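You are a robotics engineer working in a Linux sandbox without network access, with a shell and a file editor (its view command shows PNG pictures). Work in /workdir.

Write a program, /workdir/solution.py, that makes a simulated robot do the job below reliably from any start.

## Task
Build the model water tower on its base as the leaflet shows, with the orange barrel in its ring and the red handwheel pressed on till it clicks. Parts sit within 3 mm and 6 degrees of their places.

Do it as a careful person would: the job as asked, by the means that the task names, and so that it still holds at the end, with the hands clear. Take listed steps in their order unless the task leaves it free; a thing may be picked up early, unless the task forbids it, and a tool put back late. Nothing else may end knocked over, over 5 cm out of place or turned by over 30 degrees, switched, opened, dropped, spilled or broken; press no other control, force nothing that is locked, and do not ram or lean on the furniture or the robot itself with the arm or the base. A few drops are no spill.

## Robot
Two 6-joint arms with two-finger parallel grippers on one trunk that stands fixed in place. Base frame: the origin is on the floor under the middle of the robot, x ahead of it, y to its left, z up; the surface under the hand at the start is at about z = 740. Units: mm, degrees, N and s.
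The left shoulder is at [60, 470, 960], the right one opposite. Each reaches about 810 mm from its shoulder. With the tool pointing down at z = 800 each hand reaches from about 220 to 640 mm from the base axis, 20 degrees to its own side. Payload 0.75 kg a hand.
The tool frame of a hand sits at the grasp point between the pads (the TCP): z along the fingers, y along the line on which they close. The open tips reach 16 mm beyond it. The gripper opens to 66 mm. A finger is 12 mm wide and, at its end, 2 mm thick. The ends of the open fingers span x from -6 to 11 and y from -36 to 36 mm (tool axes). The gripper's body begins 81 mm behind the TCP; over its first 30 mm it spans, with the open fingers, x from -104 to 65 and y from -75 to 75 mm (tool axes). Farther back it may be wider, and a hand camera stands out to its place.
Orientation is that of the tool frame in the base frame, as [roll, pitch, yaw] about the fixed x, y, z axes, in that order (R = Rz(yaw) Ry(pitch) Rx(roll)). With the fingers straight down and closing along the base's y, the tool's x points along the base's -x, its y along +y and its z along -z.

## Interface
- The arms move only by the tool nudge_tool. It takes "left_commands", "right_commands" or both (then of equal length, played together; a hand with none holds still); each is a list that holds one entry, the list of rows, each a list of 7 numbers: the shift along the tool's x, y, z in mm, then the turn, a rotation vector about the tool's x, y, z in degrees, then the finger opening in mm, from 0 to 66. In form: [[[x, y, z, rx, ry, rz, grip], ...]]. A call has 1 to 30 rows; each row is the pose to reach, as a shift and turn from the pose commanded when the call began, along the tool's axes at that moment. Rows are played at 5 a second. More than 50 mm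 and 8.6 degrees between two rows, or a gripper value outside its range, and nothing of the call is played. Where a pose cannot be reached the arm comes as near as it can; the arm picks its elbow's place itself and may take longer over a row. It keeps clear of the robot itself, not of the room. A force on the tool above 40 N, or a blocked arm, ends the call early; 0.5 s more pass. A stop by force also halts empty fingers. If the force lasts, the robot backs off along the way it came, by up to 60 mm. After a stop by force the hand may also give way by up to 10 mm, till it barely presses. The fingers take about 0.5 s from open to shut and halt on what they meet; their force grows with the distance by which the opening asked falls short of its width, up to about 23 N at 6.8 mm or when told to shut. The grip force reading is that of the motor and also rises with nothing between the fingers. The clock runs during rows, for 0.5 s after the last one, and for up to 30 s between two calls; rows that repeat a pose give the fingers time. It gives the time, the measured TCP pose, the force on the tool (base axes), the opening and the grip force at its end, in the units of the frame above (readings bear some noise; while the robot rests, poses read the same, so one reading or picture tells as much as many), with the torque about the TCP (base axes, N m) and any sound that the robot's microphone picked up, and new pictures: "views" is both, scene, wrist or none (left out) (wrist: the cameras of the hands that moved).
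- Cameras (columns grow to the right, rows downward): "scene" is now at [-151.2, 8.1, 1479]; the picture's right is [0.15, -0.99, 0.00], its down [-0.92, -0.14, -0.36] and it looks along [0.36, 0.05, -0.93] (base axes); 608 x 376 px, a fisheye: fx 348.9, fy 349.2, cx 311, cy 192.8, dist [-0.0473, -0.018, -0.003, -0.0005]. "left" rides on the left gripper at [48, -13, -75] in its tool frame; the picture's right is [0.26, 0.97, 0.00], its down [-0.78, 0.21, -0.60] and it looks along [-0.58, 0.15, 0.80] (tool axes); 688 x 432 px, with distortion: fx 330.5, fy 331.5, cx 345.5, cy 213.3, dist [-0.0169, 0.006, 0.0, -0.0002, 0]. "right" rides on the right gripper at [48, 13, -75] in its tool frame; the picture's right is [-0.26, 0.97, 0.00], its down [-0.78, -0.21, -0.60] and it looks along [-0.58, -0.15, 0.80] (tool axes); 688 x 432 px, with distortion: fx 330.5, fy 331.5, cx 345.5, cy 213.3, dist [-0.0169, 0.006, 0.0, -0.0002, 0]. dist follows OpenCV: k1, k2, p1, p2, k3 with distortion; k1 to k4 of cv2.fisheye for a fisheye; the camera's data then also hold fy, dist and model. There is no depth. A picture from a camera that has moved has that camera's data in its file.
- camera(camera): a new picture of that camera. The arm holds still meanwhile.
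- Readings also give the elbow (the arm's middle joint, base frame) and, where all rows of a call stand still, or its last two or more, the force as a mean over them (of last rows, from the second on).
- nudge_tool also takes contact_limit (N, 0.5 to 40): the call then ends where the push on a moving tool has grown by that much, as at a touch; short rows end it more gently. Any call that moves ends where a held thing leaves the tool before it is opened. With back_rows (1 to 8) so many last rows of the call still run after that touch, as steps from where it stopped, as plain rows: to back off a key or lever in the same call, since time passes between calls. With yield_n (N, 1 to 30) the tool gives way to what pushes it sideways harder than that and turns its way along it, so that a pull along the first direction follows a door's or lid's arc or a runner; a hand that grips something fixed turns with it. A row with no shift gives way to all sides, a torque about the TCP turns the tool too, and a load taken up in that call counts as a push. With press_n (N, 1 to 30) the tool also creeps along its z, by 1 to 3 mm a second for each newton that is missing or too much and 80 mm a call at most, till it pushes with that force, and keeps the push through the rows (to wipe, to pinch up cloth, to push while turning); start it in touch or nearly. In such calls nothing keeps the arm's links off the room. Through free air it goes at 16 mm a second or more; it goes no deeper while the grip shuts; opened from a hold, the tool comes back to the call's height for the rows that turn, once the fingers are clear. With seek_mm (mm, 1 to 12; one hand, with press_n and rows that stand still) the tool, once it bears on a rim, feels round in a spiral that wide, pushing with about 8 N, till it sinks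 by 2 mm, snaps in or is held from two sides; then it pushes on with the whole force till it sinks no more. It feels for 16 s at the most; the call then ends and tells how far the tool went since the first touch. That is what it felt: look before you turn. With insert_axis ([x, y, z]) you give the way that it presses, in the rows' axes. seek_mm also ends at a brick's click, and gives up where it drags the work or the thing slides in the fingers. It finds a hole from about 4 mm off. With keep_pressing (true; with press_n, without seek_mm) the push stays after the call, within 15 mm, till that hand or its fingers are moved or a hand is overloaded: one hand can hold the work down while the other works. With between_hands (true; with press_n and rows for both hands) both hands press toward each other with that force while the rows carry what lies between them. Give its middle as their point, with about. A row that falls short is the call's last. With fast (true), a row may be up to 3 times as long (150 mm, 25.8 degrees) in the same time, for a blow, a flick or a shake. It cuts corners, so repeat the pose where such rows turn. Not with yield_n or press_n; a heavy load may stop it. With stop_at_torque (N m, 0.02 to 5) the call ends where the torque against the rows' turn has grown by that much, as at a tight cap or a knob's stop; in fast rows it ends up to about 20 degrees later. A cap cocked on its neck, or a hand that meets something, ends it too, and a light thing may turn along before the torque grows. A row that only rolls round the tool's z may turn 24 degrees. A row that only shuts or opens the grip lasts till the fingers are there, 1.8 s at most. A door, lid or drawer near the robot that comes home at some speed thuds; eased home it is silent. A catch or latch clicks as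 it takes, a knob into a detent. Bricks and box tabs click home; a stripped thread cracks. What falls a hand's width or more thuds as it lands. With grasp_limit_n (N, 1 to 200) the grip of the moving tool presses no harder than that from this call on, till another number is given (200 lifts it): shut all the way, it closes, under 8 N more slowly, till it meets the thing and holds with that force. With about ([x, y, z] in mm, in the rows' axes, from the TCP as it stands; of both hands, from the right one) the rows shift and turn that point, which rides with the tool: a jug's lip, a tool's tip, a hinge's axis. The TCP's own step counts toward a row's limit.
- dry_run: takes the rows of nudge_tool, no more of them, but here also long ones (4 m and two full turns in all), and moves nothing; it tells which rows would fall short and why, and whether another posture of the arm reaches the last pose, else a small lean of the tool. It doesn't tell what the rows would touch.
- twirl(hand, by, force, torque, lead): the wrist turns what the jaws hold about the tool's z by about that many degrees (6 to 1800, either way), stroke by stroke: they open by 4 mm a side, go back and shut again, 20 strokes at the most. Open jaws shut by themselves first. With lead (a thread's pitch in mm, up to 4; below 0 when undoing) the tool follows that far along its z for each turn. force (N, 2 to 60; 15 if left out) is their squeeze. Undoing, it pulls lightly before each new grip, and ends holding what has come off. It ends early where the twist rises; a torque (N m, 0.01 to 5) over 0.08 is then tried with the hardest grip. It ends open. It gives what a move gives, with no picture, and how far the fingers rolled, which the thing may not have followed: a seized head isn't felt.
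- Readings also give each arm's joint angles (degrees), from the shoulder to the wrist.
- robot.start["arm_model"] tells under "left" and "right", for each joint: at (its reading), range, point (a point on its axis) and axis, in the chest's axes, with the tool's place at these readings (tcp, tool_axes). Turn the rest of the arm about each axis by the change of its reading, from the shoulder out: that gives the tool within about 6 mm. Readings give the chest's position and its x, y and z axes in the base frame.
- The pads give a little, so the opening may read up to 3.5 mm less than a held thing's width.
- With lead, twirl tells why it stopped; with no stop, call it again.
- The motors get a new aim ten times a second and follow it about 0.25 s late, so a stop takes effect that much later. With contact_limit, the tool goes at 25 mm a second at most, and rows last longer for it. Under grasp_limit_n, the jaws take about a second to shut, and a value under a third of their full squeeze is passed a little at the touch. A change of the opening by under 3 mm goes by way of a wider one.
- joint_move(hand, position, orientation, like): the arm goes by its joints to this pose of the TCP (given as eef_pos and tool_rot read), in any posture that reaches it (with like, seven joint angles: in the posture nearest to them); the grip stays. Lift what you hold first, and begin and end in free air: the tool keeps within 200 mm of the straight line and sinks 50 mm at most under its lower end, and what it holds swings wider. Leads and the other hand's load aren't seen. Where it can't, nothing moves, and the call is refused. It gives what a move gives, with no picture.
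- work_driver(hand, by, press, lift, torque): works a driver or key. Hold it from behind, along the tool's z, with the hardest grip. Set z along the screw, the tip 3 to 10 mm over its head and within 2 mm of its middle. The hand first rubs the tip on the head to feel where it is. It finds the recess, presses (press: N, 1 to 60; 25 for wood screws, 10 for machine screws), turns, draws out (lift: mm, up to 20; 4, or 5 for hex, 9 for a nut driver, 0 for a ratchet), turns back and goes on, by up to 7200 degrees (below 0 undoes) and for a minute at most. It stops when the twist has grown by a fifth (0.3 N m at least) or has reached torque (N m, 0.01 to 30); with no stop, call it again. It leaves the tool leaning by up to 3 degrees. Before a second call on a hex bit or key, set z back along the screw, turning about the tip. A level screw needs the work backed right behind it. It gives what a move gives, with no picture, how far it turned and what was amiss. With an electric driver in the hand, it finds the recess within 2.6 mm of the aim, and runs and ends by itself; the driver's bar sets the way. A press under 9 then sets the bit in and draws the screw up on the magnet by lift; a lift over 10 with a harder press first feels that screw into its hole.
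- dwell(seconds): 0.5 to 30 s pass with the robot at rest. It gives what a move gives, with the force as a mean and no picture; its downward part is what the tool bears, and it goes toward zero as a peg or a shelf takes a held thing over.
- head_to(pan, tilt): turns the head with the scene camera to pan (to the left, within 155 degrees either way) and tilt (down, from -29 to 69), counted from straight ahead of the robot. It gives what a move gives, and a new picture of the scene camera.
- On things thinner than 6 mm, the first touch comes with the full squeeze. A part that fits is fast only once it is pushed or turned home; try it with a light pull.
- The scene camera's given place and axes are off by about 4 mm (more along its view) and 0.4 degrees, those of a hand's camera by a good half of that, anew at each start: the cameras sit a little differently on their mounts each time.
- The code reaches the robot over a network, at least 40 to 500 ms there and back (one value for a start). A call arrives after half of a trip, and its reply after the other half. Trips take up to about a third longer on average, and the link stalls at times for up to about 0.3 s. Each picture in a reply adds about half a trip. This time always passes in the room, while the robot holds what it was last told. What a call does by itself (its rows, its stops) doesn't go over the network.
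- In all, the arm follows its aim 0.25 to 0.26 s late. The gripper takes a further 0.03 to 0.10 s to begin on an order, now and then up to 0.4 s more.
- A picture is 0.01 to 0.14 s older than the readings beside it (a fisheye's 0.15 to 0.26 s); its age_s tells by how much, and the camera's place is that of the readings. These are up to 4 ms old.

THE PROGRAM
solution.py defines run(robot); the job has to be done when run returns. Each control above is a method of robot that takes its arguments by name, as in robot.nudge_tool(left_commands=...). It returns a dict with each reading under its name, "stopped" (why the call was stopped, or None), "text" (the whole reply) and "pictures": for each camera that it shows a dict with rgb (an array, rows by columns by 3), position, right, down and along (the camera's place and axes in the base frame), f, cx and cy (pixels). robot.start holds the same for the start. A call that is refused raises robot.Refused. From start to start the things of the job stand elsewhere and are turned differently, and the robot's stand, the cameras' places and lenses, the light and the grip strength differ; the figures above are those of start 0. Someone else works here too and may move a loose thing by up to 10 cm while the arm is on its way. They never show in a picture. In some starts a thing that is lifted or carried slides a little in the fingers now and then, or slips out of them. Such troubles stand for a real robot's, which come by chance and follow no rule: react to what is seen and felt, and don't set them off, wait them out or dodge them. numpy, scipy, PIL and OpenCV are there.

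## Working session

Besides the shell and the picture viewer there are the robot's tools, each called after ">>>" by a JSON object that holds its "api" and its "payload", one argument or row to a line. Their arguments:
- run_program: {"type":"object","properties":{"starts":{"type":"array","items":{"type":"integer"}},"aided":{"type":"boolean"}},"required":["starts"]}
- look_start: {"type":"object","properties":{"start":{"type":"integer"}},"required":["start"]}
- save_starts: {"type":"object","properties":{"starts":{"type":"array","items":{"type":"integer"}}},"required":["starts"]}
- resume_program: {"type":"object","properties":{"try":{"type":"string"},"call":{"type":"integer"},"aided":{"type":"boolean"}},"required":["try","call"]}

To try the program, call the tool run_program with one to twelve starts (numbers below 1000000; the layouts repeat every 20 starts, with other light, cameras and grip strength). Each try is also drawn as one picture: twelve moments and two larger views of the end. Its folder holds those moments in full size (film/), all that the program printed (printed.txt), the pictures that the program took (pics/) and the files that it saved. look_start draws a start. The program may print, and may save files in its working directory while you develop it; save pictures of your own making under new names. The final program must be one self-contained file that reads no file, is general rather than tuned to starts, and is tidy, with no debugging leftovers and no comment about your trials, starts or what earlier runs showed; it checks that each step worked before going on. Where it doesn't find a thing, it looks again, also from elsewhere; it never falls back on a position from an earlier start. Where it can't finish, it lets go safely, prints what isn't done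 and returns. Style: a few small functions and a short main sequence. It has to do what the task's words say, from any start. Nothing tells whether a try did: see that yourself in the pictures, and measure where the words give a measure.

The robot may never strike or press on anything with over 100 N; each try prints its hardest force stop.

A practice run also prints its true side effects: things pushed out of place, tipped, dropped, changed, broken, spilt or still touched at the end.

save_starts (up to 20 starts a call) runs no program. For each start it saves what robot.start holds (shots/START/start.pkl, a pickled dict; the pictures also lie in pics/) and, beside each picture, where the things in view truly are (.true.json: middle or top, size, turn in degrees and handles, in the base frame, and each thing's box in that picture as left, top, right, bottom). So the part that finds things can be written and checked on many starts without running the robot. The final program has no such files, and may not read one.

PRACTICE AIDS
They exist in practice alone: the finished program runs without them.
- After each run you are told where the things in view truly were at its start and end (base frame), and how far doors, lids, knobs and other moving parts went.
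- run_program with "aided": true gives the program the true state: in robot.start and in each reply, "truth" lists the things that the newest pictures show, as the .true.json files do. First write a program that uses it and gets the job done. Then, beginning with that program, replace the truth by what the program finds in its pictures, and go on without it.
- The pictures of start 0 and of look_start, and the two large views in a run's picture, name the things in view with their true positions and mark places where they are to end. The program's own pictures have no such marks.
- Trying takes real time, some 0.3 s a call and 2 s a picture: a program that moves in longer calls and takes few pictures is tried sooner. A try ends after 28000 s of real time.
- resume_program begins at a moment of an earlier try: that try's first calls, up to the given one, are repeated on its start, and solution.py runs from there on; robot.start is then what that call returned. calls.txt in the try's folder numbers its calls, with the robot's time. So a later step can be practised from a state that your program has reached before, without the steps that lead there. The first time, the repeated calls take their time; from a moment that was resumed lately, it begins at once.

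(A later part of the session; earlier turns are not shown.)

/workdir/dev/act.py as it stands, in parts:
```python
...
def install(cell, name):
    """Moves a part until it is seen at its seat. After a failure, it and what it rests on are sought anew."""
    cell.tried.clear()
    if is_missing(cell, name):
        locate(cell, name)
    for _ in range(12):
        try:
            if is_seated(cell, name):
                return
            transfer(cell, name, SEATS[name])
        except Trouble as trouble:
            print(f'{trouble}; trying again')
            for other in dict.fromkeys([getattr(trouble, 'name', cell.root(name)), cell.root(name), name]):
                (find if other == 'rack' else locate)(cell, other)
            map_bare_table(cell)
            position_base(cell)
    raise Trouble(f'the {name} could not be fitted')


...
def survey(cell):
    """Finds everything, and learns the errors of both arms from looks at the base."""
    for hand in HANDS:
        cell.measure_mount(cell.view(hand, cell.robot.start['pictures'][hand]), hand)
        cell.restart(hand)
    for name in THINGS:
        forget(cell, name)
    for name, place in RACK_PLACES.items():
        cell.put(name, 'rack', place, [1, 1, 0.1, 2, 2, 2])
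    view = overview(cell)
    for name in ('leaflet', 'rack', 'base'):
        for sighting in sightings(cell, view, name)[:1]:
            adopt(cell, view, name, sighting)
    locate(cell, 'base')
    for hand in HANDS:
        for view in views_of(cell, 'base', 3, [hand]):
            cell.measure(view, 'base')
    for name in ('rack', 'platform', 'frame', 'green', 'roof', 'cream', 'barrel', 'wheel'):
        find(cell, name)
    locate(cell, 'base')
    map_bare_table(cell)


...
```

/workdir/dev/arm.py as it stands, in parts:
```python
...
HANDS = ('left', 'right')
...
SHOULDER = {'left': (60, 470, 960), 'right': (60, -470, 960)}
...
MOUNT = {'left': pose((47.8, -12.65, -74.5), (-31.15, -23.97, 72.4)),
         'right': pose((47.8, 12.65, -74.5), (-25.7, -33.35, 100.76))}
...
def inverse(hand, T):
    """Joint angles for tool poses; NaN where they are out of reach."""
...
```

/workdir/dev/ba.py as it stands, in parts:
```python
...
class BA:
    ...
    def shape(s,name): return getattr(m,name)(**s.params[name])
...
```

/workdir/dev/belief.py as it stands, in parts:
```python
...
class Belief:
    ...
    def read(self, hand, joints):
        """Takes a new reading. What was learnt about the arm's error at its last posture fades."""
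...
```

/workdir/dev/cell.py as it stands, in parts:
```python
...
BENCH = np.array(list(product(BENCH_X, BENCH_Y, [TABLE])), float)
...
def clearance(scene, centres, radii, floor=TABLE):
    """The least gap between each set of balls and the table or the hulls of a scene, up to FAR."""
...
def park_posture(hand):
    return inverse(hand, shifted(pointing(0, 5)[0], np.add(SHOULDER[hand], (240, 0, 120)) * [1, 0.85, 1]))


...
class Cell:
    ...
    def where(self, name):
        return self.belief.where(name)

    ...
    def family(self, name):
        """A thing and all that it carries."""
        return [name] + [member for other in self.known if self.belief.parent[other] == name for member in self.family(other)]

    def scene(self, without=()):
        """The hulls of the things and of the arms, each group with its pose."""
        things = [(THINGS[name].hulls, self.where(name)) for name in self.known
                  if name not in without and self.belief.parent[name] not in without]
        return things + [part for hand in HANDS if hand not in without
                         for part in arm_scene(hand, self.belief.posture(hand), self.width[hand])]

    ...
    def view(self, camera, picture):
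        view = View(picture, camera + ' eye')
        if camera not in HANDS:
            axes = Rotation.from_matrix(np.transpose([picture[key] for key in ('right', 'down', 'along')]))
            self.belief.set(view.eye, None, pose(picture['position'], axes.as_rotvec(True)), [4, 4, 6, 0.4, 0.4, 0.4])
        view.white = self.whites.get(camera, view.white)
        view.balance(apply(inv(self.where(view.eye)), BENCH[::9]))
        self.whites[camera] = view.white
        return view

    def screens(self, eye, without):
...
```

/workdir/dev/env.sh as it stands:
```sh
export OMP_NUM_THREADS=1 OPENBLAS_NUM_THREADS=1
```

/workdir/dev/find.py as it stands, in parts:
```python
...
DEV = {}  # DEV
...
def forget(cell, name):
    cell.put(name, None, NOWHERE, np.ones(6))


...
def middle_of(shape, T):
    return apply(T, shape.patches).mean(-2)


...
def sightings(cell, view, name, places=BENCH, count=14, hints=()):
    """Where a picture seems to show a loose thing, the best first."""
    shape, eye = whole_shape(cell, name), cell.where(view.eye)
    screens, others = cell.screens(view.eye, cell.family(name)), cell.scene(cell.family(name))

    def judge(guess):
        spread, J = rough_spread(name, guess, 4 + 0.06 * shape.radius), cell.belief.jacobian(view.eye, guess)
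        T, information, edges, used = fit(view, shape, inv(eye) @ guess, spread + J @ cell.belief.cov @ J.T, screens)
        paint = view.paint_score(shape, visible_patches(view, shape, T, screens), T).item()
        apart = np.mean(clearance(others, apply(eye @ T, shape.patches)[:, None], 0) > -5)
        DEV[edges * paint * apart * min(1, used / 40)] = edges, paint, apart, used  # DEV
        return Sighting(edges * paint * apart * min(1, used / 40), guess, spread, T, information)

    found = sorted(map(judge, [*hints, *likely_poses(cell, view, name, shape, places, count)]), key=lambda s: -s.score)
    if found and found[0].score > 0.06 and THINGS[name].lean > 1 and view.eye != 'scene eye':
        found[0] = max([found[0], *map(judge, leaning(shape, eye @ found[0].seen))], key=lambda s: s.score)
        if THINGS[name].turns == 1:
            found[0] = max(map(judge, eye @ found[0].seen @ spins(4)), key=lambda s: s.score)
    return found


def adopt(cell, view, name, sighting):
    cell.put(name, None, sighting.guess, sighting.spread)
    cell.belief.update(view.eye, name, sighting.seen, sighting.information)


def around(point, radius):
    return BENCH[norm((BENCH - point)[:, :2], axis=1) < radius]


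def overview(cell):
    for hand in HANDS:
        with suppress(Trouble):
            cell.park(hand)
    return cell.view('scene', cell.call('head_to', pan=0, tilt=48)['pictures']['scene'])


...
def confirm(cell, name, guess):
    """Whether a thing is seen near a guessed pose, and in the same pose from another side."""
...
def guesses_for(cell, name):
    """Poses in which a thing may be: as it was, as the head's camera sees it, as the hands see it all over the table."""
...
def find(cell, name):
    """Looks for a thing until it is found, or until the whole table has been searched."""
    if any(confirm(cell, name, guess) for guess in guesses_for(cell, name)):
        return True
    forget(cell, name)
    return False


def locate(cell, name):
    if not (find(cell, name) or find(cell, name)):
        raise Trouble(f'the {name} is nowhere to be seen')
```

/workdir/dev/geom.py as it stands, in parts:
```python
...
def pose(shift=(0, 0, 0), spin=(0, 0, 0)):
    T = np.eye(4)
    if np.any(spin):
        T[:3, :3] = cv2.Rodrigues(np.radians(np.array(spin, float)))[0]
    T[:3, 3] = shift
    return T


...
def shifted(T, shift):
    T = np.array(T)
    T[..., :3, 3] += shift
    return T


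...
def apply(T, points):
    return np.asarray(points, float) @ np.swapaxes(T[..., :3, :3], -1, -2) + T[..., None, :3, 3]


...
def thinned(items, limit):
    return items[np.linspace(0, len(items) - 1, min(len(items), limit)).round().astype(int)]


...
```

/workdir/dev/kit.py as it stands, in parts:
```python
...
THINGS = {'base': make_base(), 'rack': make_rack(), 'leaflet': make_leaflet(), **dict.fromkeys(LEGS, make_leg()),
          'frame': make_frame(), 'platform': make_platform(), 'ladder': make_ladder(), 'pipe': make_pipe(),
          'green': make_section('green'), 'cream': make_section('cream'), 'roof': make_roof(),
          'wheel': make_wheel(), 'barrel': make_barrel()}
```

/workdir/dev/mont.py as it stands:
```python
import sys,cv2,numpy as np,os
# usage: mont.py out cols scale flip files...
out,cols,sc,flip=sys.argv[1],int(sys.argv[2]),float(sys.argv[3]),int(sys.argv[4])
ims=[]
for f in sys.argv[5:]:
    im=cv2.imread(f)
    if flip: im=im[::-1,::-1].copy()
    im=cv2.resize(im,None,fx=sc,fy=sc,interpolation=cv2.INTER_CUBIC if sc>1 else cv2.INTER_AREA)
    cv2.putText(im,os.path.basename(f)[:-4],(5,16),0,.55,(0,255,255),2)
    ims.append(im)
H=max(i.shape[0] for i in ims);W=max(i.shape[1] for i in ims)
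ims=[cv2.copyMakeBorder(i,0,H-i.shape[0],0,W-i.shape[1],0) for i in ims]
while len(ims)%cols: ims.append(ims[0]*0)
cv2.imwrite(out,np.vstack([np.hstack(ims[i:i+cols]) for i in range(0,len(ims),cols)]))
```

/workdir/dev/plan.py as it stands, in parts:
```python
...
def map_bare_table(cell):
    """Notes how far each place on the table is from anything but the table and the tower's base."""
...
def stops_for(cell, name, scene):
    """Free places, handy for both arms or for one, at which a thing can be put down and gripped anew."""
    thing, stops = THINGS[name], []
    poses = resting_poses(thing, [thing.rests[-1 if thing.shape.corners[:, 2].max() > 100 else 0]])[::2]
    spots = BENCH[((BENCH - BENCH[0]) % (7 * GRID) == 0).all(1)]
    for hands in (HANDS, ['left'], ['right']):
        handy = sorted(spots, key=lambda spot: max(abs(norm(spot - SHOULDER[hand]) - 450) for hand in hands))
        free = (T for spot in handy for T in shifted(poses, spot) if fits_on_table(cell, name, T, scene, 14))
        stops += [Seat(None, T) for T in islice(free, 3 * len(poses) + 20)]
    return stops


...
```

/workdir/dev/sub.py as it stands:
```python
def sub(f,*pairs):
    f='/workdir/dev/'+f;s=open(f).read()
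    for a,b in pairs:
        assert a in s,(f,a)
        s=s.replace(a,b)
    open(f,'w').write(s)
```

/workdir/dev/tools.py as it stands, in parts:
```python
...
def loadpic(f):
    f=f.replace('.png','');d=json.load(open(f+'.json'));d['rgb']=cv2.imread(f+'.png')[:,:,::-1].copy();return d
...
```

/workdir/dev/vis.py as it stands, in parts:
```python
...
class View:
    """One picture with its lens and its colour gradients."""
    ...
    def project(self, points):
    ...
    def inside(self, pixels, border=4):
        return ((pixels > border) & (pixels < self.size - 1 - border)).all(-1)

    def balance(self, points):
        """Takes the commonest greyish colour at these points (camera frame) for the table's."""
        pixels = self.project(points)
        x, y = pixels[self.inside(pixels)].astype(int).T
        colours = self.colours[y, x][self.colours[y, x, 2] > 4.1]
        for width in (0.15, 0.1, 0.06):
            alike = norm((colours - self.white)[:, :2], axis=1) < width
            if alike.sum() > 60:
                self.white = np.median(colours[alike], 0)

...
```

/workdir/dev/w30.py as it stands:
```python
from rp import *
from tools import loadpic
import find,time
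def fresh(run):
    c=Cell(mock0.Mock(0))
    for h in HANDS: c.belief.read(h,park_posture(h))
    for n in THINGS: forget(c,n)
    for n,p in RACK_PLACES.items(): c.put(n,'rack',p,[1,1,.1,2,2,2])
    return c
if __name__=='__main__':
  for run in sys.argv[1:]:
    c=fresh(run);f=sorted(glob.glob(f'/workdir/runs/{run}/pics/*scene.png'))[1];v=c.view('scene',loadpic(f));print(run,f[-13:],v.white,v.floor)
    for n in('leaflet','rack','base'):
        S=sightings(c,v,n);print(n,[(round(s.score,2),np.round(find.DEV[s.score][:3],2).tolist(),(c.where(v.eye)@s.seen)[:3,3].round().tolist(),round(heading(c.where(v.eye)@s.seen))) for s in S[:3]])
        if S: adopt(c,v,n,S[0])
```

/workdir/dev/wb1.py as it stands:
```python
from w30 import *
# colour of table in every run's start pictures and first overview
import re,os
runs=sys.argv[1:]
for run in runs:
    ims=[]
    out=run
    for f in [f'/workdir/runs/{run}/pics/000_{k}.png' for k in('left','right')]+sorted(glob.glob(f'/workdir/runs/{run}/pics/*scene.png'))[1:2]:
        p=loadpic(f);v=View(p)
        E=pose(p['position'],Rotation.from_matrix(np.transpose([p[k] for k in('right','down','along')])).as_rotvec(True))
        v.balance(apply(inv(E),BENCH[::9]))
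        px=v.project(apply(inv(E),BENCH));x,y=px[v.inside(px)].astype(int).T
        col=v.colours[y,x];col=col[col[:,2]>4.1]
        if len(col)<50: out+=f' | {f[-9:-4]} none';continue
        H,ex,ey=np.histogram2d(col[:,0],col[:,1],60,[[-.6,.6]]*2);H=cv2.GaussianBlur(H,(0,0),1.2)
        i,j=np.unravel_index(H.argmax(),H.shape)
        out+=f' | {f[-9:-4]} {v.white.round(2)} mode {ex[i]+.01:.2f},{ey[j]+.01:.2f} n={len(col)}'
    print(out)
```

View /workdir/dev/v/a.png

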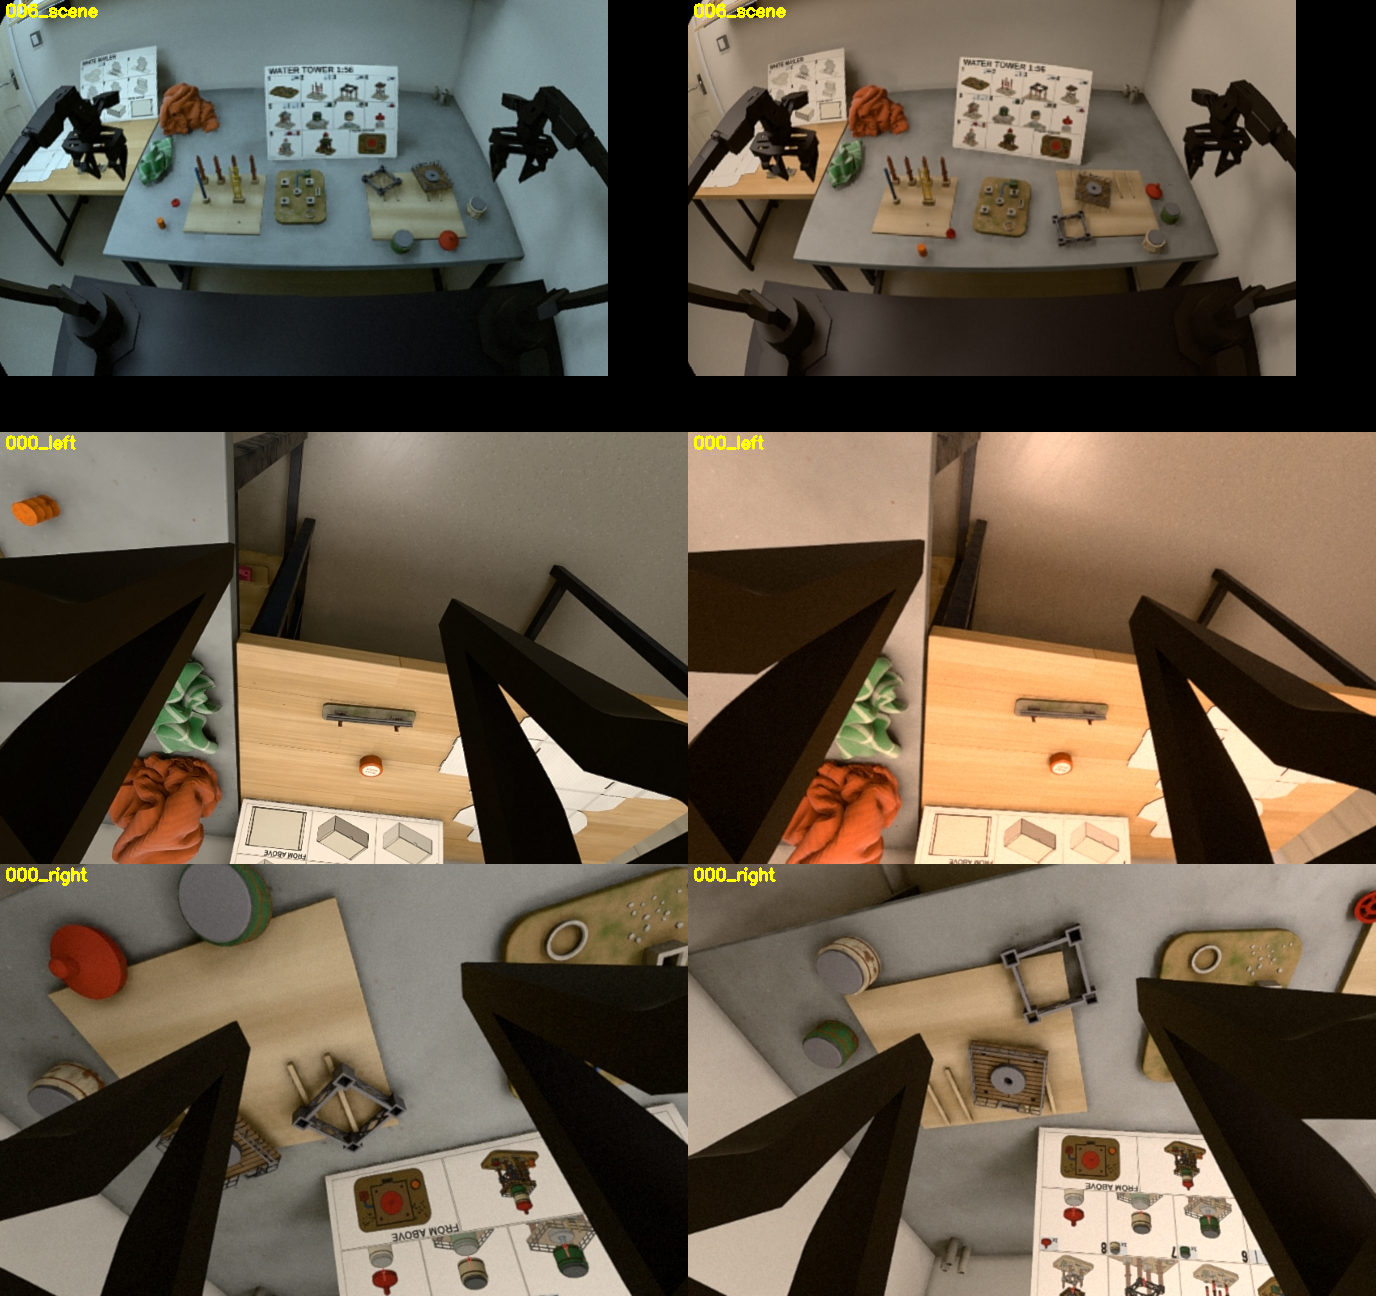

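```bash
cd /workdir/dev; . ./env.sh; python wb1.py $(ls ../runs | grep -E '^02[78]') | cut -c1-220
```

```text
027_start100 | _left [ 0.08 -0.1   5.17] mode 0.09,-0.11 n=16060 | right [ 0.13 -0.17  4.85] mode 0.13,-0.17 n=16011 | scene [ 0.07 -0.11  5.07] mode 0.07,-0.11 n=40340
027_start101 | _left [ 0.09 -0.11  5.  ] mode 0.09,-0.11 n=1206 | right [ 0.1  -0.16  4.65] mode 0.11,-0.15 n=13685 | scene [ 0.08 -0.11  4.83] mode 0.09,-0.11 n=35497
027_start102 | _left [ 0.02 -0.05  5.1 ] mode 0.03,-0.05 n=15864 | right [ 0.04 -0.09  4.92] mode 0.05,-0.09 n=15524 | scene [ 0.02 -0.05  5.15] mode 0.01,-0.05 n=40717
027_start103 | _left [-0.01 -0.06  4.92] mode -0.01,-0.05 n=16016 | right [-0.02 -0.07  4.62] mode -0.03,-0.07 n=9551 | scene [-0.03 -0.06  4.9 ] mode -0.03,-0.05 n=38479
027_start104 | _left [-0.03 -0.03  5.31] mode -0.03,-0.03 n=2464 | right [-0.03 -0.05  4.98] mode -0.03,-0.05 n=17473 | scene [-0.02 -0.08  4.92] mode -0.01,-0.09 n=36972
027_start105 | _left [ 0.03 -0.11  5.02] mode 0.03,-0.11 n=1819 | right [ 0.04 -0.13  4.88] mode 0.03,-0.13 n=15825 | scene [ 0.03 -0.1   4.82] mode 0.03,-0.09 n=36107
027_start106 | _left [ 0.06 -0.09  4.92] mode 0.05,-0.09 n=12869 | right [ 0.1  -0.14  4.7 ] mode 0.11,-0.15 n=16944 | scene [ 0.09 -0.12  4.77] mode 0.09,-0.13 n=38273
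027_start107 | _left [ 0.07 -0.1   4.95] mode 0.07,-0.09 n=17570 | right [ 0.04 -0.1   4.91] mode 0.05,-0.11 n=14630 | scene [ 0.05 -0.08  5.07] mode 0.05,-0.09 n=38519
027_start109 | _left [-0.01 -0.04  5.08] mode -0.01,-0.03 n=16673 | right [ 0.01 -0.05  4.74] mode 0.01,-0.05 n=16897 | scene [ 0.01 -0.05  4.92] mode 0.01,-0.05 n=39211
027_start110 | _left [ 0.05 -0.07  5.15] mode 0.05,-0.07 n=19218 | right [ 0.06 -0.08  4.94] mode 0.05,-0.07 n=15230 | scene [ 0.07 -0.09  5.06] mode 0.07,-0.09 n=40393
027_start111 | _left [ 0.06 -0.08  5.2 ] mode 0.07,-0.07 n=2506 | right [ 0.02 -0.11  4.94] mode 0.03,-0.11 n=19115 | scene [ 0.1  -0.1   5.01] mode 0.09,-0.09 n=37574
027_start118 | _left [-0.05 -0.03  5.07] mode -0.05,-0.03 n=772 | right [ 0.02 -0.09  4.74] mode 0.03,-0.09 n=16840 | scene [ 0.02 -0.09  4.93] mode 0.03,-0.09 n=36522
028_start200 | _left [ 0.09 -0.11  4.93] mode 0.09,-0.11 n=16627 | right [ 0.1  -0.12  4.75] mode 0.09,-0.13 n=12726 | scene [ 0.03 -0.11  4.78] mode 0.03,-0.11 n=38266
028_start201 | _left [ 0.02 -0.07  4.99] mode 0.03,-0.07 n=1910 | right [ 0.03 -0.08  4.84] mode 0.03,-0.07 n=12060 | scene [-0.07 -0.14  4.86] mode -0.19,0.05 n=35061
028_start202 | _left [ 0.07 -0.08  5.03] mode 0.07,-0.09 n=12062 | right [ 0.04 -0.08  4.84] mode 0.05,-0.07 n=10409 | scene [ 0.03 -0.08  4.83] mode 0.03,-0.09 n=38663
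028_start203 | _left [ 0.04 -0.09  5.19] mode 0.05,-0.09 n=16794 | right [ 0.07 -0.11  4.81] mode 0.07,-0.11 n=15276 | scene [ 0.04 -0.08  5.05] mode 0.03,-0.07 n=39970
028_start204 | _left [ 0.03 -0.07  5.  ] mode 0.17,-0.17 n=2422 | right [ 0.08 -0.1   4.9 ] mode 0.07,-0.09 n=17833 | scene [ 0.08 -0.11  4.76] mode 0.07,-0.11 n=34815
028_start205 | _left [-0.01 -0.04  5.08] mode -0.01,-0.03 n=16445 | right [ 0.02 -0.07  4.84] mode 0.01,-0.07 n=18232 | scene [ 0.03 -0.07  5.11] mode 0.03,-0.07 n=39146
028_start212 | _left [ 0.03 -0.07  5.  ] mode 0.01,-0.09 n=508 | right [ 0.02 -0.1   4.99] mode 0.03,-0.11 n=19462 | scene [-0.   -0.11  5.08] mode -0.01,-0.11 n=38707
028_start213 | _left [ 0.05 -0.08  5.35] mode 0.05,-0.07 n=13399 | right [ 0.05 -0.09  5.1 ] mode 0.05,-0.09 n=17185 | scene [ 0.05 -0.09  4.92] mode 0.05,-0.09 n=39469
028_start214 | _left [ 0.08 -0.11  4.96] mode 0.07,-0.11 n=15798 | right [ 0.08 -0.13  4.93] mode 0.07,-0.13 n=18411 | scene [ 0.08 -0.12  5.01] mode 0.09,-0.13 n=38457
028_start215 | _left [-0.03 -0.02  5.12] mode -0.03,-0.01 n=2438 | right [ 0.03 -0.06  4.84] mode 0.03,-0.05 n=16170 | scene [-0.01 -0.03  4.94] mode -0.01,-0.03 n=35651
028_start216 | _left [-0.05 -0.06  5.  ] mode -0.05,-0.07 n=12887 | right [ 0.01 -0.1   4.98] mode 0.01,-0.11 n=13740 | scene [ 0.   -0.09  4.96] mode 0.01,-0.09 n=39508
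028_start217 | _left [-0.06 -0.04  5.41] mode -0.07,-0.03 n=1084 | right [-0.02 -0.05  5.15] mode -0.01,-0.05 n=18420 | scene [-0.05 -0.04  5.04] mode -0.05,-0.05 n=38743
```

```bash
cd /workdir/dev; python - <<'E'
import cv2,glob,numpy as np
fs=sorted(glob.glob('/workdir/runs/028_start201/film/*.png'))
print(cv2.imread(fs[0]).shape)
E
python mont.py v/a.png 3 0.8 0 ../runs/028_start201/film/0[1-6]*.png; grep -c . ../runs/028_start201/calls.txt; sed -n 1,5p ../runs/028_start201/calls.txt | cut -c1-200; grep -n head_to ../runs/028_start201/calls.txt | cut -c1-60 | tr '\n' ';'
```

```text
(400, 640, 3)
934
1 1.3 s joint_move
2 2.8 s joint_move
3 6.1 s nudge_tool
4 9.1 s nudge_tool
5 10.7 s head_to
5:5 10.7 s head_to;24:24 70.8 s head_to;33:33 101.7 s head_to;44:44 147.5 s head_to;50:50 167.2 s head_to;67:67 226.9 s head_to;73:73 243.0 s head_to;96:96 326.8 s head_to;102:102 345.3 s head_to;112:112 378.0 s head_to;194:194 520.1 s head_to;207:207 574.1 s head_to;208:208 575.7 s head_to;216:216 615.2 s head_to;217:217 616.8 s head_to;223:223 643.8 s head_to;224:224 645.3 s head_to;232:232 681.6 s head_to;233:233 683.2 s head_to;241:241 721.8 s head_to;242:242 723.4 s head_to;253:253 772.2 s head_to;282:282 869.8 s head_to;293:293 911.9 s head_to;306:306 956.5 s head_to;312:312 982.2 s head_to;320:320 1008.2 s head_to;334:334 1060.4 s head_to;352:352 1127.8 s head_to;467:467 1331.3 s head_to;511:511 1438.8 s head_to;512:512 1440.4 s head_to;557:557 1542.4 s head_to;558:558 1544.1 s head_to;582:582 1601.0 s head_to;745:745 1883.6 s head_to;851:851 2071.1 s head_to;857:857 2092.7 s head_to;858:858 2094.3 s head_to;864:864 2115.7 s head_to;865:865 2117.3 s head_to;871:871 2138.2 s head_to;872:872 2139.8 s head_to;878:878 2161.4 s head_to;879:879 2163.0 s head_to;885:885 2184.6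 s head_to;886:886 2186.2 s head_to;892:892 2207.6 s head_to;893:893 2209.2 s head_to;899:899 2230.7 s head_to;900:900 2232.4 s head_to;906:906 2253.7 s head_to;907:907 2255.3 s head_to;913:913 2275.7 s head_to;914:914 2277.3 s head_to;920:920 2298.0 s head_to;921:921 2299.6 s head_to;927:927 2320.1 s head_to;928:928 2321.7 s head_to;934:934 2343.2 s head_to;
```

View /workdir/dev/v/a.png

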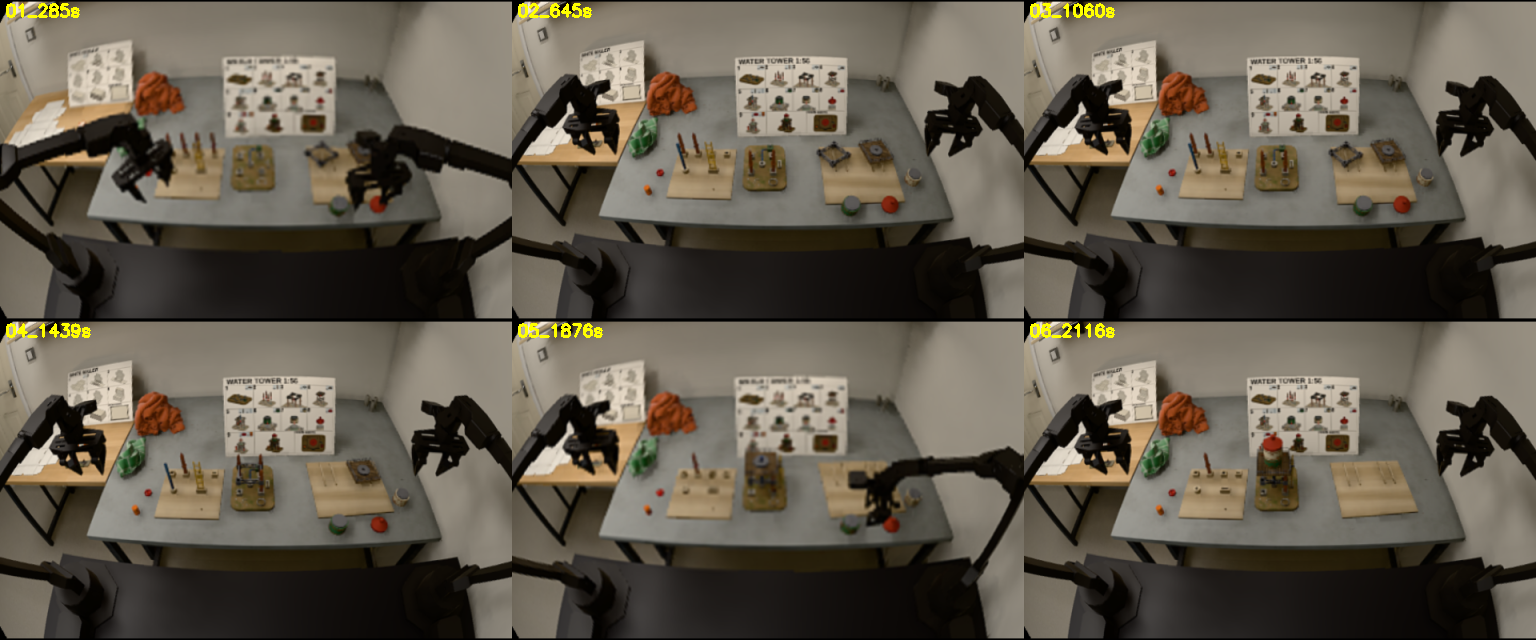

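```bash
cd /workdir/dev; sed -n 330,372p ../runs/028_start201/calls.txt | awk '{printf "%s:%s ", $1,$4}'; echo; F=$(ls ../runs/028_start201/pics/*.png | awk -F/ '{n=substr($NF,1,3)+0; if(n>=336&&n<=368&&$NF!~/scene/)print}'); echo $F | wc -w; python mont.py v/a.png 4 0.55 1 $F
```

```text
330:nudge_tool 331:nudge_tool 332:camera 333:nudge_tool 334:head_to 335:nudge_tool 336:camera 337:nudge_tool 338:camera 339:nudge_tool 340:camera 341:nudge_tool 342:camera 343:nudge_tool 344:camera 345:nudge_tool 346:nudge_tool 347:camera 348:nudge_tool 349:nudge_tool 350:camera 351:nudge_tool 352:head_to 353:nudge_tool 354:camera 355:nudge_tool 356:nudge_tool 357:camera 358:nudge_tool 359:camera 360:nudge_tool 361:nudge_tool 362:nudge_tool 363:camera 364:nudge_tool 365:nudge_tool 366:camera 367:camera 368:nudge_tool 369:nudge_tool 370:nudge_tool 371:nudge_tool 372:camera 
12
```

View /workdir/dev/v/a.png

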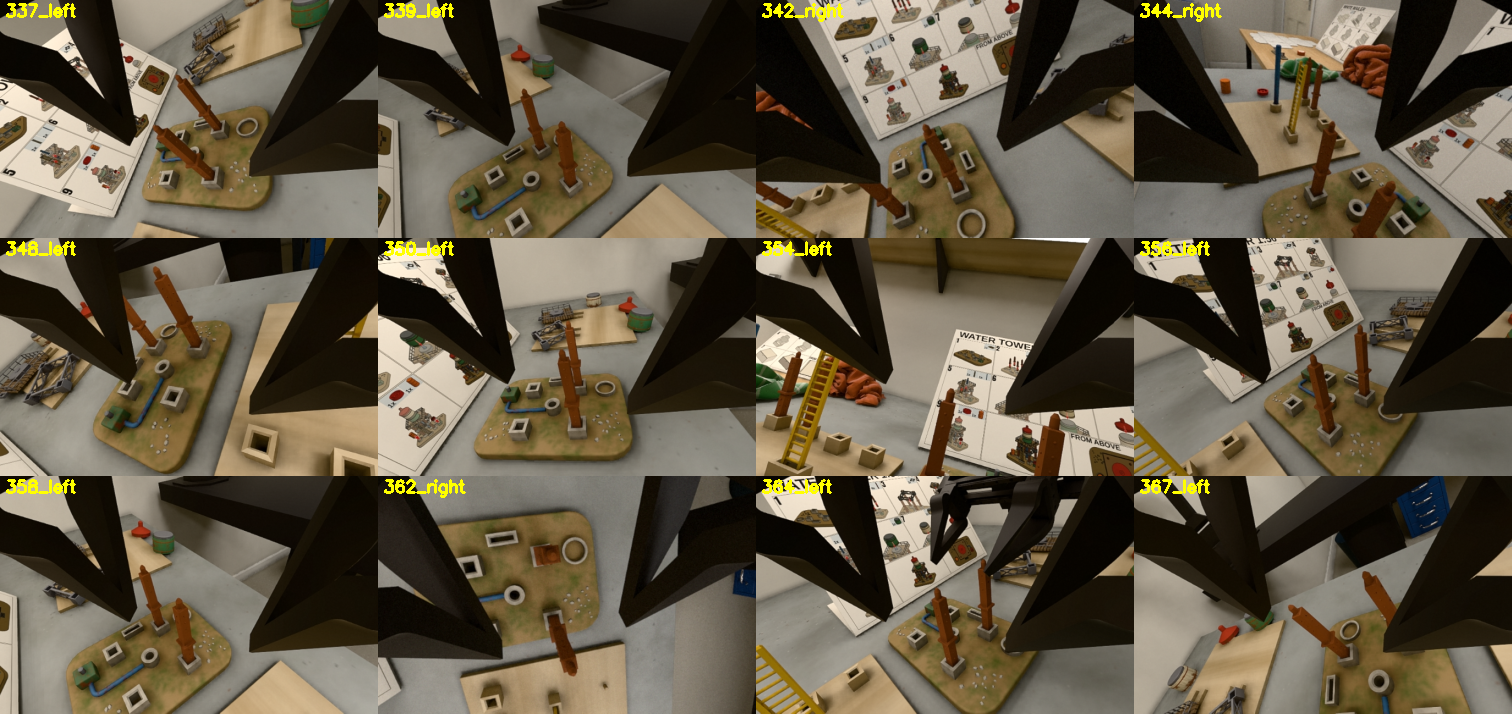

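```bash
cd /workdir/dev; . ./env.sh; mkdir -p old8; cp geom.py arm.py belief.py kit.py vis.py cell.py find.py plan.py act.py old8/; cat sub.py; grep -n "def thinned" -A4 geom.py; cat > e15.py <<'E'
from sub import sub
sub('vis.py',
('''    def balance(self, points):
        """Takes the commonest greyish colour at these points (camera frame) for the table's."""
        pixels = self.project(points)
        x, y = pixels[self.inside(pixels)].astype(int).T
        colours = self.colours[y, x][self.colours[y, x, 2] > 4.1]
        for width in (0.15, 0.1, 0.06):
''','''    def balance(self, points, samples):
        """Takes the commonest colour at these points (camera frame) for the table's; samples are the camera's earlier ones."""
        pixels = self.project(points)
        x, y = pixels[self.inside(pixels)].astype(int).T
        colours = self.colours[y, x][self.colours[y, x, 2] > 3.9]
        samples += list(thinned(colours, 100))
        known = thinned(np.array([self.white] + samples[-2000:]), 500)
        groups = norm(known[:, None, :2] - known[:, :2], axis=2) < 0.04
        self.white = np.median(known[groups[groups.sum(1).argmax()]], 0)
        for width in (0.1, 0.06):
'''))
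sub('cell.py',
('''        view.white = self.whites.get(camera, view.white)
        view.balance(apply(inv(self.where(view.eye)), BENCH[::9]))
        self.whites[camera] = view.white
''','''        table = BENCH[self.bare.ravel() > 12] if camera in HANDS else BENCH
        view.balance(apply(inv(self.where(view.eye)), table[::7]), self.whites.setdefault(camera, []))
'''))
E
python e15.py; cat > wb2.py <<'E'
from w30 import *
import plan
def eye(p): return pose(p['position'],Rotation.from_matrix(np.transpose([p[k] for k in('right','down','along')])).as_rotvec(True))
def prep(run):
    c=fresh(run);f=sorted(glob.glob(f'/workdir/runs/{run}/pics/*scene.png'))[1];v=c.view('scene',loadpic(f))
    sc=[]
    for n in('leaflet','rack','base'):
        S=sightings(c,v,n);sc.append(round(S[0].score,2) if S else None)
        if S: adopt(c,v,n,S[0])
    o=plan.overview;plan.overview=lambda c:v;plan.map_bare_table(c);plan.overview=o
    return c,v,sc
if __name__=='__main__':
  for run in sys.argv[1:]:
    c,v,sc=prep(run);print(run,'scene',v.white,sc,'bare',(c.bare>12).mean().round(2))
    for h in HANDS:
        W=[];s=[]
        for f in sorted(glob.glob(f'/workdir/runs/{run}/pics/*{h}.png'))[1:40]:
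            p=loadpic(f);v=View(p);v.balance(apply(inv(eye(p)),BENCH[c.bare.ravel()>12][::7]),s);W.append(v.white)
        W=np.array(W);print('  ',h,'first',W[0],'med',np.median(W,0),'min',W.min(0),'max',W.max(0),W.dtype)
E
time python wb2.py 028_start201 028_start204 028_start217 028_start200
```

```text
def sub(f,*pairs):
    f='/workdir/dev/'+f;s=open(f).read()
    for a,b in pairs:
        assert a in s,(f,a)
        s=s.replace(a,b)
    open(f,'w').write(s)
83:def thinned(items, limit):
84-    return items[np.linspace(0, len(items) - 1, min(len(items), limit)).round().astype(int)]
85-
86-
87-# ---------------------------------------------------------------- solids
028_start201 scene [-0.2   0.05  4.82] [np.float64(0.35), np.float64(0.33), np.float64(0.3)] bare 0.5
   left first [ 0.03 -0.08  4.98] med [ 0.03 -0.08  4.91] min [ 0.02 -0.11  4.63] max [ 0.04 -0.06  5.14] float32
   right first [ 0.03 -0.07  4.85] med [ 0.02 -0.06  4.85] min [ 0.02 -0.11  4.4 ] max [ 0.03 -0.05  5.02] float32
028_start204 scene [ 0.08 -0.11  4.76] [np.float64(0.39), np.float64(0.35), np.float64(0.29)] bare 0.5
   left first [ 0.19 -0.2   4.75] med [ 0.18 -0.17  5.12] min [ 0.17 -0.21  4.73] max [ 0.2  -0.15  5.31] float32
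   right first [ 0.07 -0.09  4.94] med [ 0.07 -0.09  4.91] min [ 0.06 -0.13  4.59] max [ 0.09 -0.07  5.1 ] float32
028_start217 scene [-0.05 -0.04  5.04] [np.float64(0.3), np.float64(0.34), np.float64(0.27)] bare 0.57
   left first [-0.06 -0.06  5.08] med [-0.06 -0.06  5.17] min [-0.06 -0.07  4.92] max [-0.05 -0.03  5.28] float32
   right first [-0.01 -0.05  5.17] med [-0.01 -0.04  5.19] min [-0.02 -0.06  4.74] max [ 0.   -0.02  5.34] float32
028_start200 scene [ 0.03 -0.11  4.78] [np.float64(0.28), np.float64(0.34), np.float64(0.31)] bare 0.53
   left first [ 0.1  -0.14  4.67] med [ 0.09 -0.13  4.82] min [ 0.08 -0.14  4.59] max [ 0.11 -0.1   5.07] float32
   right first [ 0.09 -0.11  4.91] med [ 0.09 -0.11  4.87] min [ 0.08 -0.15  4.51] max [ 0.11 -0.09  5.12] float32
real	0m32.292s
user	0m31.588s
sys	0m0.474s
```

```bash
cd /workdir/dev; . ./env.sh; cat > wb3.py <<'E'
from wb2 import *
run=sys.argv[1];name=sys.argv[2];lo,hi=int(sys.argv[3]),int(sys.argv[4])
c,v,sc=prep(run);T0=c.where(name)
for f in sorted(glob.glob(f'/workdir/runs/{run}/pics/*t.png'))[2:]:
    n=int(f.split('/')[-1][:3]);h=f.split('_')[-1][:-4]
    if n>hi: break
    p=loadpic(f);c.belief.read(h,inverse(h,eye(p)@inv(MOUNT[h])));v=c.view(h,p)
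    if n>=lo:
        S=sightings(c,v,name,around(middle_of(THINGS[name].shape,T0),50),4,[T0])
        print(n,h,v.white,'sat',(v.rgb.max(2)>250).mean().round(2),[(round(float(s.score),2),np.round(find.DEV[s.score][:3],2).tolist()) for s in S[:2]])
    c.belief.read(h,park_posture(h))
E
python wb3.py 028_start204 rack 35 60
```

```text
41 left [ 0.18 -0.17  5.11] sat 0.04 [(0.34, [0.53, 0.68, 0.95]), (0.34, [0.52, 0.68, 0.95])]
43 left [ 0.18 -0.17  5.14] sat 0.05 [(0.35, [0.53, 0.7, 0.93]), (0.35, [0.53, 0.7, 0.93])]
46 left [ 0.17 -0.15  5.27] sat 0.06 [(0.38, [0.64, 0.65, 0.91]), (0.09, [0.16, 0.59, 0.94])]
49 left [ 0.19 -0.18  4.99] sat 0.03 [(0.34, [0.56, 0.66, 0.93]), (0.19, [0.27, 0.71, 0.99])]
52 left [ 0.18 -0.18  5.03] sat 0.02 [(0.24, [0.49, 0.72, 0.68]), (0.24, [0.48, 0.72, 0.68])]
55 left [ 0.18 -0.17  5.14] sat 0.04 [(0.22, [0.46, 0.7, 0.68]), (0.21, [0.44, 0.7, 0.68])]
58 left [ 0.17 -0.16  5.15] sat 0.07 [(0.82, [0.93, 0.89, 1.0])]
```

```bash
cd /workdir/dev; . ./env.sh; cat > e16.py <<'E'
from sub import sub
sub('find.py',
('''    screens, others = cell.screens(view.eye, cell.family(name)), cell.scene(cell.family(name))

''','''    screens, others = cell.screens(view.eye, cell.family(name)), cell.scene(cell.family(name))
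    twins = [middle_of(shape, cell.where(other)) for other in cell.known if other != name and THINGS[other] is THINGS[name]]

'''),
('''        apart = np.mean(clearance(others, apply(eye @ T, shape.patches)[:, None], 0) > -5)
''','''        apart = np.mean(clearance(others, apply(eye @ T, shape.patches)[:, None], 0) > -5)
        apart *= all(norm(middle_of(shape, eye @ T) - twin) > 25 for twin in twins)
'''),
('''def around(point, radius):''','''def spot(cell, view, name):
    """Takes a large thing to be where one picture shows it best."""
    for sighting in sightings(cell, view, name)[:1]:
        adopt(cell, view, name, sighting)


def around(point, radius):'''),
('''    """Looks for a thing until it is found, or until the whole table has been searched."""
    if any(confirm(cell, name, guess) for guess in guesses_for(cell, name)):
        return True
    forget(cell, name)
''','''    """Looks for a thing until it is found, or until the whole table has been searched.

    The tall rack has to be kept clear of in any case."""
    if any(confirm(cell, name, guess) for guess in guesses_for(cell, name)):
        return True
    forget(cell, name)
    if name == 'rack':
        spot(cell, overview(cell), name)
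'''))
sub('act.py',
('''        for sighting in sightings(cell, view, name)[:1]:
            adopt(cell, view, name, sighting)
    locate(cell, 'base')
''','''        spot(cell, view, name)
    map_bare_table(cell)
    locate(cell, 'base')
'''),
('''    except Trouble as trouble:
        print(f'Not done''','''    except (Trouble, np.linalg.LinAlgError) as trouble:
        print(f'Not done'''))
sub('plan.py',('''for spot in handy for T in shifted(poses, spot)''','''for place in handy for T in shifted(poses, place)'''),
('''    spots = BENCH[(''','''    places = BENCH[('''),
('''sorted(spots, key=lambda spot: max(abs(norm(spot - SHOULDER''','''sorted(places, key=lambda place: max(abs(norm(place - SHOULDER'''))
E
python e16.py; grep -n "spot" *.py | grep -v "^solution\|^e[0-9]" | head -20; cat rp.py dbg.py | head -150; ls ../runs/027_start100/ov | wc -l
```

```text
act.py:291:        spot(cell, view, name)
find.py:125:def spot(cell, view, name):
find.py:168:    thing, spotted, doubts = THINGS[name], False, 0
find.py:172:        if spotted and (best.score < thing.score or norm(thing.offset(cell.where(name), cell.where(view.eye) @ best.seen)) < 30) \
find.py:177:            spotted = True
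find.py:179:        doubts += 1 if spotted or best.score > 0.6 * thing.score else 2
find.py:180:        if doubts > 1 + spotted:
find.py:186:    """The poses at different spots in which a picture seems to show a thing."""
find.py:222:        spot(cell, overview(cell), name)
# replay helpers: c,v=at(run,n)
import sys,pickle,glob
from act import *
import mock0,find
np.set_printoptions(precision=2,suppress=True,linewidth=220)
def at(run,n):
    f=glob.glob(f'/workdir/runs/{run}/ov/{n:03d}_*.pkl')[0];P=pickle.load(open(f,'rb'));cam=f.split('_')[-1][:-4]
    c=Cell(mock0.Mock(0));c.belief,c.known,c.width=P['belief'],[k for k in P['known'] if k!='board'],P['width']
    if 'white' in P: c.whites[cam]=P['white']
    return c,c.view(cam,dict(P['pic'],rgb=cv2.imdecode(P['pic']['rgb'],1)))
"""Development harness: logs, overlay pictures, checkpoints. install(module) patches the module's classes."""
import os,sys,pickle,time,json,glob,traceback
import numpy as np,cv2
from numpy.linalg import inv,norm
np.set_printoptions(precision=1,suppress=True,linewidth=220)
cv2.setNumThreads(1)
S=dict(n=0,depth=0,cell=None,calls=0,truth={},M=None,last=None)
LOG=None
def log(*a):
    global LOG
    if LOG is None: LOG=open('log.txt','w')
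    c=S.get('reply');print(f"{c['time_s'] if c else 0:6.1f} #{S['calls']}",' '*S['depth'],*a,file=LOG,flush=True)
def short(x):
    if isinstance(x,(str,int)): return str(x)
    if isinstance(x,float): return f'{x:.1f}'
    if isinstance(x,(list,tuple)) and len(x)<5: return '['+' '.join(map(short,x))+']'
    return '' if x is not None else 'None'
def trace(M,name,owner=None):
    f=getattr(owner or M,name,None)
    if f is None: return
    def g(*a,**k):
        log(name,*[short(x) for x in a if short(x)]);S['depth']+=1
        try:
            r=f(*a,**k)
            if short(r) not in('','None'): log('->',short(r))
            return r
        except Exception as e:
            if S['last'] is not e: log('!!',type(e).__name__,e)
            S['last']=e;raise
        finally: S['depth']-=1
    for o in [owner] if owner else mods():
        if hasattr(o,name): setattr(o,name,g)
class Counting:
    def __init__(s,r): s.r=r;s.start=r.start;s.Refused=r.Refused
    def __getattr__(s,k):
        f=getattr(s.r,k)
        def g(**kw):
            if S['calls']>1200 or time.process_time()>600: raise SystemError('call cap')
            S['calls']+=1;r=f(**kw)
            if 'left_eef_pos' in r: S['reply']=r
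            if k=='camera' and not S.get('keys'): S['keys']=1;log('KEYS',list(r))
            if r.get('pictures'): S['pics']=r['pictures']
            if 'truth' in r: S['truth_now']=r['truth']
            if 'sound' in r or any(w in r.get('text','') for w in('click','thud','crack','heard')): log('SOUND',r.get('sound'),[l for l in r['text'].splitlines() if any(w in l for w in('click','thud','crack','heard'))])
            return r
        return g
def mods(): return [sys.modules[m] for m in('cell','find','plan','act') if m in sys.modules]
def install(M,traced=()):
    if S['M']: return
    S['M']=M;C=M.Cell;pic,meas,slide,take=C.view,C.measure,C.slide,C.take
    os.makedirs('ov',exist_ok=True)
    def take2(s,r): S['cell']=s;take(s,r)
    def picture(s,cam,p):
        v=pic(s,cam,p);S['n']=S['calls'];v.tag=f"{S['calls']:03d}_{cam}";v.ov=[]
        pickle.dump(dict(belief=s.belief,known=s.known,width=s.width,white=v.white,pic=dict(p,rgb=cv2.imencode('.png',v.rgb)[1])),open(f'ov/{v.tag}.pkl','wb'));return v
    fitf=M.Cell.measure.__globals__['fit']
    def fit2(*a,**k): r=fitf(*a,**k);S['fit']=r;return r
    M.Cell.measure.__globals__['fit']=fit2
    def measure(s,v,name,*a,**k):
        prior=s.belief.between(v.eye,name);sd=np.sqrt(np.diag(s.belief.doubt(v.eye,name)[0]));t=time.process_time();r=meas(s,v,name,*a,**k);T,info,m,n=S['fit'][:4]
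        d=M.twist(inv(prior)@T)
        log(f"see {getattr(v,'tag','')} {name} {r} m{m:.2f} n{n} d{d} sd{sd} {S.pop('note','')}")
        if hasattr(v,'ov'):
            v.ov.append((name,prior,T,r));pickle.dump(v.ov,open(f'ov/{v.tag}.fit','wb'))
        return r
    def slide2(s,hand,T,*a,**k):
        T0=s.where(hand);slide(s,hand,T,*a,**k);T1=s.where(hand)
        log(f"slide {hand} by {T[:3,3]-T0[:3,3]} miss {T1[:3,3]-T[:3,3]} {M.twist(T1@inv(T))[3:]} F{np.array(S['reply'][hand+'_contact_force'])} w{s.width[hand]}")
    play=C.play;J=open('joints.pkl','wb')
    def play2(s,hand,commands,**k):
        c0,q0=s.command[hand].copy(),s.belief.joints[hand].copy()
        try: play(s,hand,commands,**k)
        finally:
            pickle.dump(dict(n=S['calls'],hand=hand,c0=c0,q0=q0,cs=np.array(commands),q=s.belief.joints[hand],W=np.r_[S['reply'][hand+'_contact_force'],S['reply'].get(hand+'_torque',[0,0,0])],held=s.held(hand),side=s.side[hand].copy(),trim=s.trim[hand].copy(),stack=[f.name for f in traceback.extract_stack() if f.name not in('g',)][-5:]),J);J.flush()
    C.play=play2;sg=C.set_grip
    def set_grip(s,hand,o):
        if o!=s.grip[hand]: sg(s,hand,o);log('grip',hand,o,'->',s.width[hand])
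    C.set_grip=set_grip
    C.take,C.view,C.measure,C.slide=take2,picture,measure,slide2
    sight=M.sightings
    def sightings(cell,v,name,*a,**k):
        t=time.process_time();r=sight(cell,v,name,*a,**k);eye=cell.where(v.eye);D=sys.modules['find'].DEV
        log(f"sight {v.tag} {name}",*[f"{x.score:.2f}{np.round(D.get(x.score,[0])[:3],2).tolist()}@{(eye@x.seen)[:3,3].round().astype(int).tolist()}" for x in r[:3]],f'{time.process_time()-t:.1f}s')
        if r: v.ov.append((name,inv(eye)@r[0].guess,r[0].seen,r[0].score>.17));pickle.dump(v.ov,open(f'ov/{v.tag}.fit','wb'))
        return r
    planf=M.plan_move
    def plan_move(cell,name,seat,*a):
        t=time.process_time();m=planf(cell,name,seat,*a);T=m.seat.where(cell)
        log(f"plan {name} {m.hand} lean {180-M.tilt(m.grip.tool):.0f} w{m.grip.width} from {cell.where(name)[:3,3]} {M.heading(cell.where(name)):.0f} tilt {M.tilt(cell.where(name)):.0f} to {'seat' if m.seat is seat else 'STOP'} {T[:3,3]} {M.heading(T):.0f} {time.process_time()-t:.1f}s");return m
    seated=M.is_seated
    def is_seated(cell,name):
        put,E=cell.put,[]
        def spy(*a): E.append(M.twist(inv(M.SEATS[name].where(cell))@cell.where(name)));put(*a)
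        cell.put=spy
        try: r=seated(cell,name)
        finally: del cell.put
        e=E[-1] if r else M.twist(inv(M.SEATS[name].where(cell))@cell.where(name))
        if norm(e[:3])<30: log('seated',name,r,e)
        return r
    for o in mods():
        for k,f in dict(sightings=sightings,plan_move=plan_move,is_seated=is_seated).items():
            if hasattr(o,k): setattr(o,k,f)
    for n in('travel','relax','restart','wiggle'): trace(M,n,C)
    for n in traced: trace(M,n)
def save(cell,tag,**extra):
    st={k:v for k,v in cell.__dict__.items() if k not in('robot','reply')}
    pickle.dump(dict(state=st,tag=tag,calls=S['calls'],t=S['reply']['time_s'],pos=S['reply']['left_eef_pos']+S['reply']['right_eef_pos'],**extra),open(f"ck_{S['calls']:03d}_{tag.replace(' ','')}.pkl",'wb'));log('CHECKPOINT',tag,S['calls'])
def load(cell):
    r=S['reply']=cell.robot.start
    if r['time_s']==0: return None
    pos=np.array(list(r['left_eef_pos'])+list(r['right_eef_pos']));best=None
    for f in sorted(glob.glob('/workdir/runs/*/ck_*.pkl'))[::-1]:
        d=pickle.load(open(f,'rb'));e=norm(np.array(d['pos'])-pos)+abs(d['t']-r['time_s'])*.05
        if best is None or e<best[0]-1e-6: best=(e,f,d)
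    e,f,d=best;cell.__dict__.update(d['state']);cell.tried=[];cell.take(r);S['calls']=d['calls'];log('RESUMED',f,round(e,2));return d
def truth_check(cell,*names):
    from data10 import truth_poses
    M=S['M'];tp=truth_poses(S.get('truth_now',[]))
    for n in names:
        if n in tp: log('truth',n,tp[n][0][:3,3],round(M.heading(tp[n][0])),tp[n][1],'belief',cell.where(n)[:3,3],round(M.heading(cell.where(n))),round(M.tilt(cell.where(n)),1))
def verdict(cell):
    """aided runs only: the true errors of the parts against the base"""
    from data10 import NAMES
    M=S['M'];things=[]
    for cam in('scene',):
        cell.call('head_to',pan=0,tilt=48);things+=S.get('truth_now',[])
    B=[t for t in things if t['name']=='tower base']
    if not B: return
    B=M.pose(B[0]['centre'],(0,0,B[0]['yaw']))@M.pose((-1.3,8,-20.5));bad=[]
    for name,seat in M.SEATS.items():
        c=M.THINGS[name].shape.corners;mid=M.apply(B@seat.place,[(c.min(0)+c.max(0))/2])[0]
        ts=[t for t in things if NAMES.get(t['name'],'leg' if t['name']=='tower leg' else '')==name.split()[0]]
        if not ts: bad.append(f'{name} unseen');continue
        t=min(ts,key=lambda t:norm(t['centre']-mid));e=t['centre']-mid;log('TRUTH',name,e,t['tilt'])
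        if norm(e)>2.4 or 3<t['tilt']<177: bad.append(f"{name} {e} t{t['tilt']}")
    print('TRUTH',bad or 'ok')
404
```

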